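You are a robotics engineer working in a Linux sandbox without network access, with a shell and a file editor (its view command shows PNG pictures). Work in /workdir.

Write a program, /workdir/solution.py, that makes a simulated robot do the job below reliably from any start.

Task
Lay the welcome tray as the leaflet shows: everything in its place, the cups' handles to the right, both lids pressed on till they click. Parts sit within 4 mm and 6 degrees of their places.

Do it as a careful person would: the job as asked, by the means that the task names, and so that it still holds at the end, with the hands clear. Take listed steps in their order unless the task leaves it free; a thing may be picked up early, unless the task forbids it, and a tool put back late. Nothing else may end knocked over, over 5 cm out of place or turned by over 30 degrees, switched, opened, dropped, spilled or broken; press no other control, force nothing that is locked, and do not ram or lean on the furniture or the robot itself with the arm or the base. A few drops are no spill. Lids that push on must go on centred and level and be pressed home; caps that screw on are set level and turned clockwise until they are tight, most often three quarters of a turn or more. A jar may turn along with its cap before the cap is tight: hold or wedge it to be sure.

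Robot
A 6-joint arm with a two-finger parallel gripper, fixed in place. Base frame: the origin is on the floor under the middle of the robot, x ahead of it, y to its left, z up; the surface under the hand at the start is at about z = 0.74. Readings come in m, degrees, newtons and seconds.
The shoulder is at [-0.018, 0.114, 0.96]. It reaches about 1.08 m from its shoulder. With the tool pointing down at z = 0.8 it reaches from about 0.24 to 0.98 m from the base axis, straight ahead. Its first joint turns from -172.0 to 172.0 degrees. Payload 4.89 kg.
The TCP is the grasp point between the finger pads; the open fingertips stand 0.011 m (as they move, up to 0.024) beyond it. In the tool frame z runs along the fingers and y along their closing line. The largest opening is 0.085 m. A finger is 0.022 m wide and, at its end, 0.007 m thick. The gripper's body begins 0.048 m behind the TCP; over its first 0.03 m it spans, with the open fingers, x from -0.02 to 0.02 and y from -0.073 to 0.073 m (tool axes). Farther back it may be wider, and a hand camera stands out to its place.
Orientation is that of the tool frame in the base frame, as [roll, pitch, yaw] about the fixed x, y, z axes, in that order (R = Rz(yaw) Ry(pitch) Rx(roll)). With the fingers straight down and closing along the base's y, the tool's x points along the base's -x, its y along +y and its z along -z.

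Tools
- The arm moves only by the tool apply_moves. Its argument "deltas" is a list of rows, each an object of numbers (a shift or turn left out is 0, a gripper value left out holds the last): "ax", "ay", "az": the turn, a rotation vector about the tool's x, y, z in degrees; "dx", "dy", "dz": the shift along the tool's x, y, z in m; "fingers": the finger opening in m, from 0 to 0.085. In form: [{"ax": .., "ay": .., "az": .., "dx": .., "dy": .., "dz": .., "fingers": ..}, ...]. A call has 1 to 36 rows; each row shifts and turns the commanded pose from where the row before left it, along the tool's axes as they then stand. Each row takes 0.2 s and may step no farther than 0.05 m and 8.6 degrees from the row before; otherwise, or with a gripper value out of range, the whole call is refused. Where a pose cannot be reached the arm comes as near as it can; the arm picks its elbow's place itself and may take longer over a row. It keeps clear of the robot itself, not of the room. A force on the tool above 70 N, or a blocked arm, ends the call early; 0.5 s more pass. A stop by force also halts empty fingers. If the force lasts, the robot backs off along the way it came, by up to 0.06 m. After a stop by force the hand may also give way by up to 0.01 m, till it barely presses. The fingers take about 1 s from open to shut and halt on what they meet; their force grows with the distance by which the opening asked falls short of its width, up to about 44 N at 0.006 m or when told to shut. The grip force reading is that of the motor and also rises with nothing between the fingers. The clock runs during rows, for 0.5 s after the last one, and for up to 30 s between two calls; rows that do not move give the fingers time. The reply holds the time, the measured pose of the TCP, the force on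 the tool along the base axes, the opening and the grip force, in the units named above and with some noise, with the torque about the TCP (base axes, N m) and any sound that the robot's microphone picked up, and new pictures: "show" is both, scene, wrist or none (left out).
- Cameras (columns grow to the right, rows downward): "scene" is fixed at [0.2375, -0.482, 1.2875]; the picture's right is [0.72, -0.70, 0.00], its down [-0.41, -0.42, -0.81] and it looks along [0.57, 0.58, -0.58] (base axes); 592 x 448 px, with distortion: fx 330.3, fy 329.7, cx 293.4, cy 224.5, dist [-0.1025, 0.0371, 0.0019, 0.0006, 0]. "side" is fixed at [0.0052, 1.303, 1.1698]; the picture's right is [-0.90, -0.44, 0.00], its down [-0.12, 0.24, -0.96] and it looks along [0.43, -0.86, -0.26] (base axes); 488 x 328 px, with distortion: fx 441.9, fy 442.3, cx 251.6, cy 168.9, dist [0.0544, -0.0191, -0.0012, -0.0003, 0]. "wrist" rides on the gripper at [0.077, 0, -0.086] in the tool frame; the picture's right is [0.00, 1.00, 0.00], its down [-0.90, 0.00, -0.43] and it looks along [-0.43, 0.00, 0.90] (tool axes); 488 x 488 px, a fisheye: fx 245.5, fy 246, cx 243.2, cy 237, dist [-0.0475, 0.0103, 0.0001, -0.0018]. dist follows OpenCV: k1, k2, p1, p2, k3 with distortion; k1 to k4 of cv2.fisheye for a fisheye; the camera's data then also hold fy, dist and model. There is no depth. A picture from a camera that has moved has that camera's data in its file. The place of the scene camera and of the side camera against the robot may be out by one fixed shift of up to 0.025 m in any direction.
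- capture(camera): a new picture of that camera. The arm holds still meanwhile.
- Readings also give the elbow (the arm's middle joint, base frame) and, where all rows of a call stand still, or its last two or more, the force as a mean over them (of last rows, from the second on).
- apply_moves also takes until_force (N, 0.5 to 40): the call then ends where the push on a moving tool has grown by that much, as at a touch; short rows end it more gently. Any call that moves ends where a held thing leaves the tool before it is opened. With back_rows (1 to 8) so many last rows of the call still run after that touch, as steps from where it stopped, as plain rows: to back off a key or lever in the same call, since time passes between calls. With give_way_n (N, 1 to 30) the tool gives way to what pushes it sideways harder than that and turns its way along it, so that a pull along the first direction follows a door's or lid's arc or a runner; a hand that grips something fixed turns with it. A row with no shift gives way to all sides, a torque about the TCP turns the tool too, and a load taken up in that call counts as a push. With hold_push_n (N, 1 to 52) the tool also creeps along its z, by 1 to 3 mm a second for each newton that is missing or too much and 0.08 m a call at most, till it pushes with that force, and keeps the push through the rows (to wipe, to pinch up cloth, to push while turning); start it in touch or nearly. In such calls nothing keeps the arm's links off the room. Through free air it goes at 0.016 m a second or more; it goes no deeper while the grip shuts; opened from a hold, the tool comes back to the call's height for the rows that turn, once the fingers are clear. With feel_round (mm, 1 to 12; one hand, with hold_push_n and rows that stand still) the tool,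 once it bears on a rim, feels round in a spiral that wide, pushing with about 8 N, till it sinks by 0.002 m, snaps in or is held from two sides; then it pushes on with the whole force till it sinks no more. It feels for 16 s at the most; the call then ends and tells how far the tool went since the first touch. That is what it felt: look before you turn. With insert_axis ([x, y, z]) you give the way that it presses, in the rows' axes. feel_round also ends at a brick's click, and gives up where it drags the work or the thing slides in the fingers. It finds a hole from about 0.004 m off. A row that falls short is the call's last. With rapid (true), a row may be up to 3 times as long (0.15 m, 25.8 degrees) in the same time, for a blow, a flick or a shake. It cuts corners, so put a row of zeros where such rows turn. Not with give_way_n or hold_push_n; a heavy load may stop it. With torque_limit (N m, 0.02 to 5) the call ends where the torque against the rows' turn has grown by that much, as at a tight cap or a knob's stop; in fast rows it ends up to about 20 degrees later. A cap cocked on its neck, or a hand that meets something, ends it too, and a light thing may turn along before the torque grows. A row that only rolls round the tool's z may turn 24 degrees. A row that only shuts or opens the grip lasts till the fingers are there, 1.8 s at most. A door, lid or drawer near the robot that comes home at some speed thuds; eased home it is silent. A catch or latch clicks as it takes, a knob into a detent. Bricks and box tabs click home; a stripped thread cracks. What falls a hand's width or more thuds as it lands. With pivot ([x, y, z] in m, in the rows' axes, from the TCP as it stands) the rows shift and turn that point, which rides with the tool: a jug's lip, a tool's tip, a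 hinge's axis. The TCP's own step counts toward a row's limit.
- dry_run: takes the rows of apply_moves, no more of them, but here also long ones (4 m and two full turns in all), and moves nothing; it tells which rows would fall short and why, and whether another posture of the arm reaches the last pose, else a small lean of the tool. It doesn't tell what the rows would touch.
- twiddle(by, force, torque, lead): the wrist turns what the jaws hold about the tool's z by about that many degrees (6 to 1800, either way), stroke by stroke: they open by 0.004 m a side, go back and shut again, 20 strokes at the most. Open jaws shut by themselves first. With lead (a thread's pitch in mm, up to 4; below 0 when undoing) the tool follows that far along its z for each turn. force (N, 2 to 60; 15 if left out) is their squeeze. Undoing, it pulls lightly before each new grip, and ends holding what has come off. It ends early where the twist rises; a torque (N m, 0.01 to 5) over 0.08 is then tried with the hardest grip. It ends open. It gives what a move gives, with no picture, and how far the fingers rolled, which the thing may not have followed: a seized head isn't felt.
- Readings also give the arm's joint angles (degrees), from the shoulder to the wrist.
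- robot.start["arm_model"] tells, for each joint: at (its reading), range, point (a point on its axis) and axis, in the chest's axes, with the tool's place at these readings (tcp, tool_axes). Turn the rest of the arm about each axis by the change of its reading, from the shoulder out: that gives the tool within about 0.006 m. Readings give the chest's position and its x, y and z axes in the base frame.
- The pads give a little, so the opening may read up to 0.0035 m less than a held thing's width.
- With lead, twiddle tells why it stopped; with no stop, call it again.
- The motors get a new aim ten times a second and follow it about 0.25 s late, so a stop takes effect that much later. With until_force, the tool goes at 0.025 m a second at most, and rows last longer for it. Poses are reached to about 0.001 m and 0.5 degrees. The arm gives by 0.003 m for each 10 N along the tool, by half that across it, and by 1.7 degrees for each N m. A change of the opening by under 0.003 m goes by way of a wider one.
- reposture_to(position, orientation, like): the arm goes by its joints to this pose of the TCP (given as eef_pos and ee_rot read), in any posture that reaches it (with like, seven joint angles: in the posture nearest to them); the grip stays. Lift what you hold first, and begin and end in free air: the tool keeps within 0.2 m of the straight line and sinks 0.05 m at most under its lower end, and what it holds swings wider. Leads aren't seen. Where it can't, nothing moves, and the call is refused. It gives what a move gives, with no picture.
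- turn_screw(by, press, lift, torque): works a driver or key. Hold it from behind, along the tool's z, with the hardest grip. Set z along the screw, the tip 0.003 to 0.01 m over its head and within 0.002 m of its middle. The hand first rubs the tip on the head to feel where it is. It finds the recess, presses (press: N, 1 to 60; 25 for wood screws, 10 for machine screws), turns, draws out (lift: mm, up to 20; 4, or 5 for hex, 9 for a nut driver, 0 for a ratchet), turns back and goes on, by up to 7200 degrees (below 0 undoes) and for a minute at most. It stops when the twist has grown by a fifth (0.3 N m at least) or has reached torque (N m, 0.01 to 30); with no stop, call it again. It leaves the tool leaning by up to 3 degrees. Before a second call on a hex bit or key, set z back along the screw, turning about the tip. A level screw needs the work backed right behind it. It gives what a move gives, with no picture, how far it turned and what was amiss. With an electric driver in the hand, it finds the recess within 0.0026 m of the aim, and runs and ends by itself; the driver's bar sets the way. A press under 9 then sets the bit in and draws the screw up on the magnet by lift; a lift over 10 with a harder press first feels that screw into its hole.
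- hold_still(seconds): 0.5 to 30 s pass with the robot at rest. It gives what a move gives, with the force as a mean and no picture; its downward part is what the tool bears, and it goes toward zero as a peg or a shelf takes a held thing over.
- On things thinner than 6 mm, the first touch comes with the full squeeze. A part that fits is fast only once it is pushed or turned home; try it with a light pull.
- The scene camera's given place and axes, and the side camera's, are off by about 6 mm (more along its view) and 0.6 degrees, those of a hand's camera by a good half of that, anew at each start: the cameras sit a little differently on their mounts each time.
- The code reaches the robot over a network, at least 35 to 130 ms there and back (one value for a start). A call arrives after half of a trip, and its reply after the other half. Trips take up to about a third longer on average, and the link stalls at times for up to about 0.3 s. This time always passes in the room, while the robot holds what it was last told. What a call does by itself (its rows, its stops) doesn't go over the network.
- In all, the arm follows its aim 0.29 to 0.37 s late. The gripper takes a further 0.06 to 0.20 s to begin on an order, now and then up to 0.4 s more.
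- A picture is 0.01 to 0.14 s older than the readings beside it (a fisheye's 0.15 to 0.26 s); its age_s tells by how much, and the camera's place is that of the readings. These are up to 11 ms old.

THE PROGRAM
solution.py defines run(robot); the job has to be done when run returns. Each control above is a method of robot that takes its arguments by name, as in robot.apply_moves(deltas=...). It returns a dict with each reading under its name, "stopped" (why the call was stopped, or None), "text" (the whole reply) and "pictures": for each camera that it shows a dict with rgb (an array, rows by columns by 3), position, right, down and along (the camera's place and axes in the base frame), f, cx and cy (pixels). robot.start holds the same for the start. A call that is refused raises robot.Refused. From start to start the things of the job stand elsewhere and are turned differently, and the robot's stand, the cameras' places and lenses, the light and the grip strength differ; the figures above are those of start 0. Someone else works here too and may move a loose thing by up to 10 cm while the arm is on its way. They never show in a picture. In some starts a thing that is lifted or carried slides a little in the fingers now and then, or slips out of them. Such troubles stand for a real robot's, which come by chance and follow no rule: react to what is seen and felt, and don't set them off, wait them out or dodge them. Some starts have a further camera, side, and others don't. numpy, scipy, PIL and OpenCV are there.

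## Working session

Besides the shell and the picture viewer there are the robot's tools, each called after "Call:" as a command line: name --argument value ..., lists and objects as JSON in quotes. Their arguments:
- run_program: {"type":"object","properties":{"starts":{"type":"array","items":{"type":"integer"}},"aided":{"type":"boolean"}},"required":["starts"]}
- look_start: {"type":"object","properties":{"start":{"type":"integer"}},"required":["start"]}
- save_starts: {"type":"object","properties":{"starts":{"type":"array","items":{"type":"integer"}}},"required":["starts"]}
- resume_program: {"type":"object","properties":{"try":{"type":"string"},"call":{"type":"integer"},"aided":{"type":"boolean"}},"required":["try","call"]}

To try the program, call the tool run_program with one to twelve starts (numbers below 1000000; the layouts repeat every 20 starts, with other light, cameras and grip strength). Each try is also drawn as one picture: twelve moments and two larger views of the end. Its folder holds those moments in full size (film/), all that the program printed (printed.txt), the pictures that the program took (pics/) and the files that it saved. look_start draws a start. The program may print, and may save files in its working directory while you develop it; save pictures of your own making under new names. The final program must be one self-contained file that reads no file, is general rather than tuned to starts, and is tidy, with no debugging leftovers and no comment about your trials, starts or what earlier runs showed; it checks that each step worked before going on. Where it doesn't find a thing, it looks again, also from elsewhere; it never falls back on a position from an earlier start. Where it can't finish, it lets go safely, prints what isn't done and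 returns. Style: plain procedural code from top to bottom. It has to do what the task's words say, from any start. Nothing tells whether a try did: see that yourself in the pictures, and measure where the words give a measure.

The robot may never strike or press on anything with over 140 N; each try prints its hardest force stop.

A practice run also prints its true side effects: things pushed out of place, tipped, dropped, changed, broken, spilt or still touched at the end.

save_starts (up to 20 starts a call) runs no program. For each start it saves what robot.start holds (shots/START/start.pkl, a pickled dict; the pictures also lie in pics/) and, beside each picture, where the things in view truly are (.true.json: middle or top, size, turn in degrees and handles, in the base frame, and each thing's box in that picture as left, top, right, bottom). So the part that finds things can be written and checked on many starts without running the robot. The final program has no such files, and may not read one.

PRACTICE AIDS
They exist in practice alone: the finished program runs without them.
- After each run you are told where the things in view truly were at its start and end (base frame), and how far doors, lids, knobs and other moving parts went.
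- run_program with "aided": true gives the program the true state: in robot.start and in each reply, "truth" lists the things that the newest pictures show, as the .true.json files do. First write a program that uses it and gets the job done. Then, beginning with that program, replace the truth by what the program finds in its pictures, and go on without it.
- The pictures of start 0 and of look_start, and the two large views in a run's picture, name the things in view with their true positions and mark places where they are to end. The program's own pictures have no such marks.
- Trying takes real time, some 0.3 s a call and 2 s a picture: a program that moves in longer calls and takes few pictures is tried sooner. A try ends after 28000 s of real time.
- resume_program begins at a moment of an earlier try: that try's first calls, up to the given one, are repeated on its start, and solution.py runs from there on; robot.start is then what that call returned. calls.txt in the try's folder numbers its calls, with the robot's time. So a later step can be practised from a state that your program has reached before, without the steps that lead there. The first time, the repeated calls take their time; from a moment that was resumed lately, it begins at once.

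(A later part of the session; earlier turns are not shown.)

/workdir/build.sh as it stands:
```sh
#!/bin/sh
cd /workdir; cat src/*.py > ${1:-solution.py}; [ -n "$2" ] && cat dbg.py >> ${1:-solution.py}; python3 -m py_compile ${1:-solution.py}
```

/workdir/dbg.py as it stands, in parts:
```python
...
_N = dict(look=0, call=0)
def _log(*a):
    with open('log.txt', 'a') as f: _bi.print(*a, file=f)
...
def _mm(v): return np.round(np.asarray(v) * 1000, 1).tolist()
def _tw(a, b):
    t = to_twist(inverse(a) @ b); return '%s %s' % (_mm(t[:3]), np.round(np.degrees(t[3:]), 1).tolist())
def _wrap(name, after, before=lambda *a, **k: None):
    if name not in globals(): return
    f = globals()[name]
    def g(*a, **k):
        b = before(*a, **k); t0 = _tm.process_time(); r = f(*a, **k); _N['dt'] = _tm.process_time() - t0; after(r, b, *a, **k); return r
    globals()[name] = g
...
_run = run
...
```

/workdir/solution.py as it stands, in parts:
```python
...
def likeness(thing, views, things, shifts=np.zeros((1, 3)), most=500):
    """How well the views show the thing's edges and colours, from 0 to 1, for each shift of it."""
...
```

```bash
cd /workdir; cat src/g_handle.py
```

```text
# ---------------------------------------------------------------- keeping track

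NUDGES = np.stack(np.meshgrid(np.arange(-20, 21, 2), np.arange(-20, 21, 2), [0]), -1).reshape(-1, 3) / 1000
SLIDES = np.stack(np.meshgrid(np.arange(-10, 11), [0], np.arange(-4, 17, 2)), -1).reshape(-1, 3) / 1000


def load_of(job, base):
    """The things that have been put on the base, or on those."""
    direct = [thing for thing in job["things"] if thing["base"] is base]
    return direct + [thing for carrier in direct for thing in load_of(job, carrier)]


def carry_along(job, base, before):
    """Let the load follow the base from where that was before."""
    for thing in load_of(job, base):
        thing["pose"] = base["pose"] @ inverse(before) @ thing["pose"]


def shows(view, thing, things):
    """Whether the view should show most of the thing from near by."""
    points = apply(thing["pose"], thing["shape"]["hull"])
    points = points[~hidden(solids_of([thing]), points, view["eye"])]
    return (np.linalg.norm(middle_of(thing) - view["eye"]) < 0.35
            and in_sight(view, points, blockers(thing, things, view)).mean() > 0.6)


def locate(job, thing, view, gain=-1.0):
    """Fit the thing to the view near where it was, if its likeness grows by the gain; gives the likeness."""
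    things, before = job["things"], thing["pose"]
    scores = likeness(thing, [view], things, NUDGES)
    thing["pose"] = shift(*NUDGES[np.argmax(scores - 3 * np.linalg.norm(NUDGES, axis=1))]) @ before
    fit_on_table(thing, [view], things)
    score, unmoved = likeness(thing, [view], things)[0], scores[len(NUDGES) // 2]
    if score < max(PRESENT, unmoved + gain):
        thing["pose"], score = before, unmoved
    return score


def rests_of(thing):
    """The ways in which the thing may have come to rest: standing, lying or leaning, on the table or on the mat."""
    tilted = [turn(Y, tilt) for tilt in ((0, 90, 65, 25) if thing["shape"]["holds"] else (0,))]
    return [raised(pose, floor - apply(pose, thing["shape"]["hull"])[:, 2].min())
            for pose in tilted for floor in (TABLE, TABLE + MAT)]


def find_again(job, thing):
    """Search ever wider round where the thing last was."""
    before, views, gone = thing["pose"], [], [thing] + load_of(job, thing)
    others = [other for other in job["things"] if not any(other is one for one in gone)]
    for offsets, span in (([(0, 0.06), (0, -0.06)], 0.16), ([(-0.12, -0.2), (0.1, 0), (-0.12, 0.2)], 0.35)):
        for offset in offsets:
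            views += look_at(job, before[:2, 3] + offset, 0.27)
        found = search(thing["kind"], rests_of(thing), views, others, before[:2, 3], span, askew=True)
        if found["likeness"] > LIKELY:
            thing["pose"], thing["lost"] = found["pose"], False
            carry_along(job, thing, before)
            return True
    return False


def review(job, view):
    """Bring the places of the loose things up to date; True if one had to be searched for."""
    missed = [thing for thing in loose_things(job)
              if not thing["lost"] and shows(view, thing, job["things"]) and locate(job, thing, view, 0.12) < ABSENT]
    for thing in missed:
        thing["lost"] = not find_again(job, thing)
    return bool(missed)


def follow_tray(job, view):
    """Fit the tray and its load to the view; False if it was gone and has been found elsewhere."""
    tray, before = job["tray"], job["tray"]["pose"]
    fit(tray, [view], job["things"], spread_of(0.002, 0.002, about_z=0.5))
    carry_along(job, tray, before)
    if likeness(tray, [view], job["things"])[0] > PRESENT:
        return True
    if find_again(job, tray):
        return False
    raise Setback("the tray was not found")


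def fit_in_hand(job, view):
    """Find whether and how the held thing has slid between the pads."""
    thing, things, tool = job["held"], job["things"], job["tool"]
    pads, start = tool @ shift(z=fingertip(job["reading"]["opening"]) - 0.006), thing["pose"]
    best, tries = (likeness(thing, [view], things)[0] + 0.03, start), []
    for tilt in range(-18, 19, 3):
        thing["pose"] = pads @ turn(Y, tilt) @ inverse(pads) @ start
        shifts, costs = SLIDES @ tool[:3, :3].T, np.abs(SLIDES) @ [6, 0, 3] + 0.004 * abs(tilt)
        scores = likeness(thing, [view], things, shifts) - costs
        tries.append((scores.max(), tilt, costs[scores.argmax()], shift(*shifts[scores.argmax()]) @ thing["pose"]))
    for _, _, cost, thing["pose"] in sorted(tries)[-3:]:
        fit(thing, [view], things, spread_of(0.001, 0.0003, 0.002, 0.5, 2, 2), pads, (3, 2, 1.5))
        best = max(best, (likeness(thing, [view], things)[0] - cost, thing["pose"]), key=lambda pair: pair[0])
    thing["pose"], job["in hand"] = best[1], inverse(tool) @ best[1]


# ---------------------------------------------------------------- choosing a grasp

def twins(thing, pose):
    """The poses that are as good as the given one, as the thing looks the same in them."""
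    return [pose @ turn(Z, angle) for angle in range(0, 360, thing["shape"]["period"] or 15)]


def grasp_room(tool, width, opening, solids, own):
    """The room that the hand has on its way down to the tool pose and while it shuts; -1 if out of reach."""
    if not all(reachable(raised(tool, height)) for height in (0, 0.1)):
        return -1.0
    way_down = [raised(tool, height) for height in (0, 0.012, 0.03, 0.06, 0.1)]
    return min(clearance(way_down, hand_balls(opening), solids + own), clearance([tool], hand_balls(width), solids))


def grasps_of(thing):
    """Cost, tool pose on the thing and width for each grasp that shuts level; the most upright first."""
    grasps = []
    for rank, (point, bite, width, spins) in enumerate(thing["shape"]["holds"]):
        for spin in spins:
            for lean in range(-72, 73, 8):
                grasp = shift(*point) @ turn(Z, spin) @ DOWN @ turn(Y, lean) @ shift(z=bite - fingertip(width))
                tool = thing["pose"] @ grasp
                tilts = np.array([angle_between(tool[:3, 2], -Z), abs(lean)])
                failures = sum(np.allclose(grasp, failed) for failed in thing["failed"])
                if tilts.max() < 73 and abs(tool[2, 1]) < 0.35:
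                    cost = tilts.sum() / 16 + (tilts.max() / 45) ** 4 + 0.3 * rank + 5 * abs(tool[2, 1]) + 2 * failures
                    grasps.append((cost, grasp, width))
    return sorted(grasps, key=lambda grasp: grasp[0])


def plan_grasp(job, thing, goals):
    """The best grasp that suits both where the thing is and one of the goals, or None."""
    solids, own = obstacles(job, [thing] + load_of(job, thing)), solids_of([thing])
    best, at_goal = dict(cost=np.inf), {}
    for least_cost, grasp, width in grasps_of(thing):
        if least_cost >= best["cost"]:
            break
        tool = thing["pose"] @ grasp
        room, opening = max((grasp_room(tool, width, width + gap, solids, own), width + gap) for gap in (0.009, 0.016))
        for goal in goals if room > 0.001 else []:
            key = tuple(np.round((goal @ grasp).ravel(), 4))
            if key not in at_goal:
                at_goal[key] = grasp_room(goal @ grasp, width, width + 0.009, solids, solids_of([dict(thing, pose=goal)]))
            rolls = np.array([roll_of(tool), roll_of(goal @ grasp)]) / 180
            cost = least_cost + rolls @ rolls + sum(max(0, 0.0045 - gap) / 0.002 for gap in (room, at_goal[key]))
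            if at_goal[key] > 0.001 and cost < best["cost"]:
                best = dict(cost=cost, grasp=grasp, goal=goal, width=width, opening=opening)
    return best if "grasp" in best else None


def free_spots(job, thing):
    """Upright poses for the thing on bare table, within the area that the things stood on; the best first."""
    (near, right), (far, left) = job["area"]
    spots = np.stack(np.meshgrid(np.arange(near, far, 0.02), np.arange(right, left, 0.02), [TABLE]), -1).reshape(-1, 3)
    size = np.linalg.norm(thing["shape"]["hull"][:, :2], axis=1).max()
    room = distance_to(solids_of([other for other in job["things"] if other is not thing]), spots) - size
    reach = np.linalg.norm(spots - SHOULDER, axis=1)
    cost = np.linalg.norm(spots - thing["pose"][:3, 3], axis=1) + 2 * np.abs(reach - 0.62) - 4 * np.minimum(room, 0.08)
    return [shift(*spot) @ turn(Z, yaw) for spot in spots[room > 0.02][np.argsort(cost[room > 0.02])][:12:4]
            for yaw in range(0, 360, 45)]


# ---------------------------------------------------------------- picking and placing

def lookout(tool, width):
    """Where the hand stands to see what is under the tool pose; beside it for a thin thing."""
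    return raised(tool, max(0.06, TABLE + 0.125 - tool[2, 3])) @ shift(y=0.035 if width < 0.01 else 0)


def pick(job, thing, plan):
    """Look at the thing closely, go down on it and take it."""
    planned = thing["pose"] @ plan["grasp"]
    travel(job, lookout(planned, plan["width"]))
    set_fingers(job, plan["opening"])
    view, places = look(job), [other["pose"] for other in job["things"]]
    thing["lost"] = locate(job, thing, view) < PRESENT
    if thing["lost"] or review(job, view):
        raise Setback("something has been moved")
    if max(np.linalg.norm((other["pose"] - pose)[:3, 3]) for other, pose in zip(job["things"], places)) > 0.005:
        raise Setback("something has shifted")
    tool = thing["pose"] @ plan["grasp"]
    move(job, [raised(tool, job["tool"][2, 3] - tool[2, 3])], 0.02)
    reached = all(move(job, [raised(tool, height)], 0.01, until_force=5) for height in (0.006, 0))
    if reached:
        set_fingers(job, plan["width"] - (0.0045 if thing["kind"] == "milk" or "pack" in thing["kind"] else 0.008))
    if not reached or abs(job["reading"]["opening"] - plan["width"]) > 0.0025:
        thing["failed"].append(plan["grasp"])
        raise Setback("the fingers missed it" if reached else "the hand touched something")
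    across = shift(*thing["pose"][:3, 3]) @ turn(Z, heading(tool[:3, 1]))
    fit(thing, [look(job)], job["things"], spread_of(0.002, 0.0004, about_z=3 if thing["shape"]["period"] else 0), across)
    thing["home"], thing["base"] = thing["pose"], None
    job["held"], job["in hand"], job["grip"] = thing, inverse(job["tool"]) @ thing["pose"], job["reading"]["opening"]


def let_go(job):
    """Open the fingers a little and go straight up."""
    job["held"] = None
    set_fingers(job, job["reading"]["opening"] + 0.009)
    move(job, [raised(job["tool"], max(0.0, TABLE + 0.135 - job["tool"][2, 3]))], 0.02)


def lower(job, seat, depth):
    """Line up over the seat and go down till the held thing bears."""
    for height in (depth + 0.009, depth + 0.006, depth + 0.003, -0.008):
        if not move(job, [raised(seat, height)], 0.004, until_force=5):
            break


def press_home(job, seat, depth, clicks):
    """Whether the held thing has sunk into its seat; one that clicks is pressed till it does."""
    sunk = job["tool"][2, 3] - seat[2, 3] < min(0.7 * depth, 0.012)
    if not clicks:
        return sunk
    for force in (20, 35):
        if sunk and (force == 20 or not job["heard"]):
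            move(job, [raised(job["tool"], -0.016)], 0.002, until_force=force)
    return job["heard"]


def place(job, goal, depth, base=None):
    """Carry the held thing over the goal, lower it by the depth of the fit and let go; gives the tool's pose there."""
    thing, on_base = job["held"], inverse(base["pose"]) @ goal if base else None
    clicks = bool(base) and thing["kind"] == "lid"
    travel(job, raised(goal @ inverse(job["in hand"]), depth + 0.02))
    for attempt in range(4):
        view = look(job)
        if base and not follow_tray(job, view):
            return place(job, base["pose"] @ on_base, depth, base)
        fit_in_hand(job, view)
        if base and base is not job["tray"]:
            fit(base, [view], job["things"], spread_of(0.001, 0.001, about_z=0.5 if base["shape"]["period"] else 0))
        seat = (base["pose"] @ on_base if base else goal) @ inverse(job["in hand"])
        job["heard"] = False
        lower(job, seat, depth)
        home = press_home(job, seat, depth, clicks)
        if attempt and not home:
            send(job, [{"dz": 0.0}] * 30, hold_push_n=8, feel_round=2 * attempt + 1, insert_axis=(-job["tool"][2, :3]).tolist())
            home = press_home(job, seat, depth, clicks)
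        if home:
            thing["pose"] = seat @ job["in hand"]
            let_go(job)
            return seat
        move(job, [raised(job["tool"], 0.008), raised(seat, depth + 0.016)], 0.01)
    raise Setback("it did not go in")
```

```bash
cd /workdir; cat src/h_run.py dbg.py
```

```text
# ---------------------------------------------------------------- the job

# The leaflet's steps: the part, the thing that it goes on, its place there, and how deep it sinks in.
STEPS = ([("rack", "tray", shift(*RACK_WELL, FLOOR), 0.009)]
         + [("divider", "rack", shift(x, 0, 0.004), 0.032) for x in (-0.025, 0.025)]
         + [(colour + " pack", "rack", shift(x, 0, 0.004), 0.054)
            for colour, x in (("red", -0.05), ("green", 0), ("yellow", 0.05))]
         + [(kind + " canister", "tray", shift(*well, FLOOR), 0.009) for kind, well in zip(("coffee", "sugar"), CANISTER_WELLS)]
         + [("lid", kind + " canister", shift(z=0.052), 0.008) for kind in ("coffee", "sugar")]
         + [("milk", "tray", shift(*well, FLOOR), 0.009) for well in MILK_WELLS]
         + [("cup", "tray", shift(*well, FLOOR), 0.009) for well in CUP_WELLS]
         + [("spoon", "tray", shift(*rest, 0.0215), 0.005) for rest in SPOON_RESTS])


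def in_place(thing, goal):
    """Whether the thing is well within the tolerance of the goal."""
    turned = min(angle_between(thing["pose"][:3, 0], pose[:3, 0]) for pose in twins(thing, goal))
    return np.linalg.norm((thing["pose"] - goal)[:3, 3]) < 0.003 and (turned < 3.5 or not thing["shape"]["period"])


def inspect(job, step):
    """Look closely at the part that has been put in; the step is done if it sits in its place."""
    thing = step["thing"]
    travel(job, step["base"]["pose"] @ step["lookout"])
    view = look(job)
    if not follow_tray(job, view):
        return inspect(job, step)
    thing["lost"] = locate(job, thing, view) < ABSENT
    goal = step["base"]["pose"] @ step["place"]
    step["done"] = not thing["lost"] and in_place(thing, goal)
    thing["base"] = step["base"] if step["done"] else None
    if step["done"]:
        thing["pose"] = min(twins(thing, thing["pose"]), key=lambda pose: np.abs(pose - goal).sum())
        review(job, view)


def choose_part(job, step, steps):
    """The step's own part, else the free one of its kind that is nearest to the robot."""
    free = [thing for thing in loose_things(job)
            if thing["kind"] == step["kind"] and not any(thing is other["thing"] for other in steps)]
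    if step["thing"] is None and not free:
        raise Setback("it was not found")
    return step["thing"] or min(free, key=lambda thing: (thing["lost"], np.linalg.norm(thing["pose"][:3, 3] - SHOULDER)))


def try_step(job, step, steps):
    """Bring the part to its place, or first to a spot from which that can be done."""
    thing = step["thing"] = choose_part(job, step, steps)
    if thing["lost"] and not find_again(job, thing):
        raise Setback("it was not found")
    plan = plan_grasp(job, thing, twins(thing, step["base"]["pose"] @ step["place"]))
    if plan:
        pick(job, thing, plan)
        seat = place(job, plan["goal"], step["depth"], step["base"])
        step["lookout"] = inverse(step["base"]["pose"]) @ lookout(seat, plan["width"])
        inspect(job, step)
        return
    plan = plan_grasp(job, thing, free_spots(job, thing)) if thing["kind"] != "divider" else None
    if not plan:
        raise Setback("there is no room to take hold of it")
    pick(job, thing, plan)
    place(job, plan["goal"], 0.012)


def recover(job, thing):
    """After a setback: put back what is held, get clear, and look round."""
    if job["held"]:
        place(job, job["held"]["home"], 0.012)
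    else:
        let_go(job)
    for view in look_at(job, thing["pose"][:2, 3], 0.27) if thing and not thing["lost"] else []:
        review(job, view)


def do_step(job, step, steps):
    """Try the step a few times, once the thing that it builds on is in place."""
    bases = [job["tray"]] + [other["thing"] for other in steps if other["done"]]
    step["base"] = next((base for base in bases if base["kind"] == step["on"]), None)
    for attempt in range(6):
        if step["done"] or step["base"] is None:
            return
        try:
            try_step(job, step, steps)
        except Setback as setback:
            print(f"{step['kind']}: {setback}")
            try:
                recover(job, step["thing"])
            except Setback:
                if job["held"]:
                    raise


def check_tray(job, steps):
    """Look over the tray, and closely at each part that does not seem to be in its place any more."""
    for view in look_at(job, job["tray"]["pose"][:2, 3], 0.27):
        follow_tray(job, view)
        for step in [step for step in steps if step["done"] and shows(view, step["thing"], job["things"])]:
            there = locate(job, step["thing"], view, 0.05) > ABSENT
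            if not there or not in_place(step["thing"], step["base"]["pose"] @ step["place"]):
                inspect(job, step)


def withdraw(job):
    """Set down whatever is still held, and take the hand up clear of everything."""
    if job["held"]:
        move(job, [raised(job["tool"], TABLE - job["tool"][2, 3])], 0.005, until_force=4)
        let_go(job)
    move(job, [raised(job["tool"], max(0.0, TABLE + 0.2 - job["tool"][2, 3]))])


def run(robot):
    job = dict(robot=robot, things=[], held=None, mount=np.eye(4), table=None, heard=False)
    steps = [dict(kind=kind, on=on, place=pose, depth=depth, thing=None, done=False) for kind, on, pose, depth in STEPS]
    take_reading(job, robot.start)
    try:
        take_stock(job)
        for _ in range(3):
            for step in steps:
                do_step(job, step, steps)
            check_tray(job, steps)
            if all(step["done"] for step in steps):
                break
    except (Setback, robot.Refused) as trouble:
        print(f"Giving up: {trouble}")
    withdraw(job)
    left = [step["kind"] for step in steps if not step["done"]]
    print("Not done: " + ", ".join(left) if left else "The tray is laid.")


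# ================================================================ development only
import pickle as _pk, time as _tm, builtins as _bi, traceback as _tb
_N = dict(look=0, call=0)
def _log(*a):
    with open('log.txt', 'a') as f: _bi.print(*a, file=f)
def print(*a):
    _log('!!', *a); _bi.print(*[str(x)[:90] for x in a])
def _mm(v): return np.round(np.asarray(v) * 1000, 1).tolist()
def _tw(a, b):
    t = to_twist(inverse(a) @ b); return '%s %s' % (_mm(t[:3]), np.round(np.degrees(t[3:]), 1).tolist())
def _wrap(name, after, before=lambda *a, **k: None):
    if name not in globals(): return
    f = globals()[name]
    def g(*a, **k):
        b = before(*a, **k); t0 = _tm.process_time(); r = f(*a, **k); _N['dt'] = _tm.process_time() - t0; after(r, b, *a, **k); return r
    globals()[name] = g
def _reading(r, b, job, x):
    _N['call'] += 1
    snd = [l for l in x['text'].split('\n') if l.startswith(('heard', 'felt', 'feel'))]
    st = x['stopped'] or ''
    if st or snd or b != bool(job['held']) or abs(x['opening'] - _N.get('op', 0)) > .001 and x['grasp_force'] > 3:
        _log('    #%d t%.0f' % (_N['call'] - 1, x['clock']), x['eef_pos'], 'F', x['wrist_force'], 'op', x['opening'], x['grasp_force'], '|', 'touch' if 'as much as was asked' in st else st[:200], *snd, 'LOST' if b != bool(job['held']) else '')
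    _N['op'] = x['opening']
_wrap('take_reading', _reading, lambda job, x: bool(job['held']))
_wrap('send', lambda r, b, job, rows, **o: 'feel_round' in o and _log('    FEEL', job['reading']['eef_pos'], job['reading']['text'].split('\n')[-1][:250]))
def _look(v, b, job):
    _N['look'] += 1
    _pk.dump(dict(pic=job['reading']['pictures']['wrist'], opening=job['reading']['opening'], mount=job['mount'], table=job['table'], tool=job['tool'], call=_N['call'] - 1,
                  things=[(t['kind'], t['pose']) for t in job['things']], held=[i for i, t in enumerate(job['things']) if t is job['held']]), open('L%03d.pkl' % _N['look'], 'wb'))
_wrap('look', _look)
_wrap('take_stock', lambda r, b, job: _log('stock #%d' % (_N['call'] - 1), ' '.join('%s%.0f' % (t['kind'][:2], 100 * t.get('likeness', 0)) for t in job['things']), _tw(np.eye(4), job['mount'])))
_wrap('locate', lambda r, b, job, t, v, *a, **k: _log('  L%d locate' % _N['look'], t['kind'], '%.2f' % t['likeness'], _tw(b, t['pose'])), lambda job, t, v, *a, **k: t['pose'])
_wrap('find_again', lambda r, b, job, t, *a, **k: _log('  L%d FOUND' % _N['look'], t['kind'], _tw(b, t['pose']), _mm(t['pose'][:3, 3])), lambda job, t, *a, **k: t['pose'])
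_wrap('fit_in_hand', lambda r, b, job, v, *a: _log('  L%d in hand %.2f>%.2f' % (_N['look'], b[1], likeness(job['held'], [v], job['things'])[0]), '' if b[0] is job['held']['pose'] else 'SLID ' + _tw(b[0], job['held']['pose'])), lambda job, v, *a: (job['held']['pose'], likeness(job['held'], [v], job['things'])[0]))
def _plan(r, b, job, t, goals, *a):
    if r: _log('  plan cost %.1f lean %.0f rolls %.0f %.0f at' % (r['cost'], angle_between((t['pose'] @ r['grasp'])[:3, 2], -Z), roll_of(t['pose'] @ r['grasp']), roll_of(r['goal'] @ r['grasp'])), _mm(r['grasp'][:3, 3]), 'open %.3f' % r['opening'], 'from', _mm(t['pose'][:3, 3]))
_wrap('plan_grasp', _plan)
_wrap('do_step', lambda *a, **k: None, lambda job, *a: _log('STEP', a[0] if isinstance(a[0], (str, int)) else a[0]['kind'], '#%d t%.0f' % (_N['call'] - 1, job['reading']['clock'])))
_wrap('lower', lambda r, b, job, seat, depth: _log('  lower', r, 'off seat', _mm((job['tool'] - seat)[:3, 3])))
_run = run
def run(robot):
    try: _run(robot)
    except Exception: _log(_tb.format_exc()); raise
```

```bash
cd /workdir; python3 - <<'E'
s=open('dbg.py').read()
a=s.index("_wrap('locate'"); b=s.index("_wrap('fit_in_hand'")
s=s[:a]+'''def _loc(r, b, job, t, v, gain=-1.0):
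    if gain < 0 or r < .4 or b is not t['pose']: _log('  L%d locate' % _N['look'], '' if gain < 0 else '(by)', t['kind'], '%.2f' % r, _tw(b, t['pose']), 'at', _mm(t['pose'][:3, 3]))
_wrap('locate', _loc, lambda job, t, v, *a, **k: t['pose'])
_wrap('find_again', lambda r, b, job, t, *a, **k: _log('  L%d FOUND' % _N['look'], r, t['kind'], _tw(b, t['pose']), _mm(t['pose'][:3, 3])), lambda job, t, *a, **k: t['pose'])
_wrap('follow_tray', lambda r, b, job, v: _log('  L%d tray %.2f' % (_N['look'], likeness(job['tray'], [v], job['things'])[0]), _tw(b, job['tray']['pose'])), lambda job, v: job['tray']['pose'])
'''+s[b:]
a=s.index("_wrap('do_step'"); b=s.index("_run = run")
s=s[:a]+'''_wrap('try_step', lambda *a, **k: None, lambda job, *a: _log('STEP', a[0]['kind'], '#%d t%.0f' % (_N['call'] - 1, job['reading']['clock'])))
_wrap('check_tray', lambda *a, **k: None, lambda job, *a: _log('CHECK', '#%d t%.0f' % (_N['call'] - 1, job['reading']['clock'])))
_wrap('press_home', lambda r, b, job, seat, depth, clicks: _log('  home', r, 'off seat', _mm((job['tool'] - seat)[:3, 3])))
_wrap('inspect', lambda r, b, job, step: _log('  inspect', step['done'], _tw(step['base']['pose'] @ step['place'], step['thing']['pose'])))
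'''+s[b:]
s=s.replace('''    try: _run(robot)
''','''    try: _run(robot); _log('END calls', _N['call'], 'looks', _N['look'], 'cpu %.0f' % _tm.process_time())
''')
open('dbg.py','w').write(s)
E
./build.sh solution.py dbg && echo ok; ls runs | tail -5
```

```text
ok
013_start5
013_start6
013_start7
013_start8
013_start9
```

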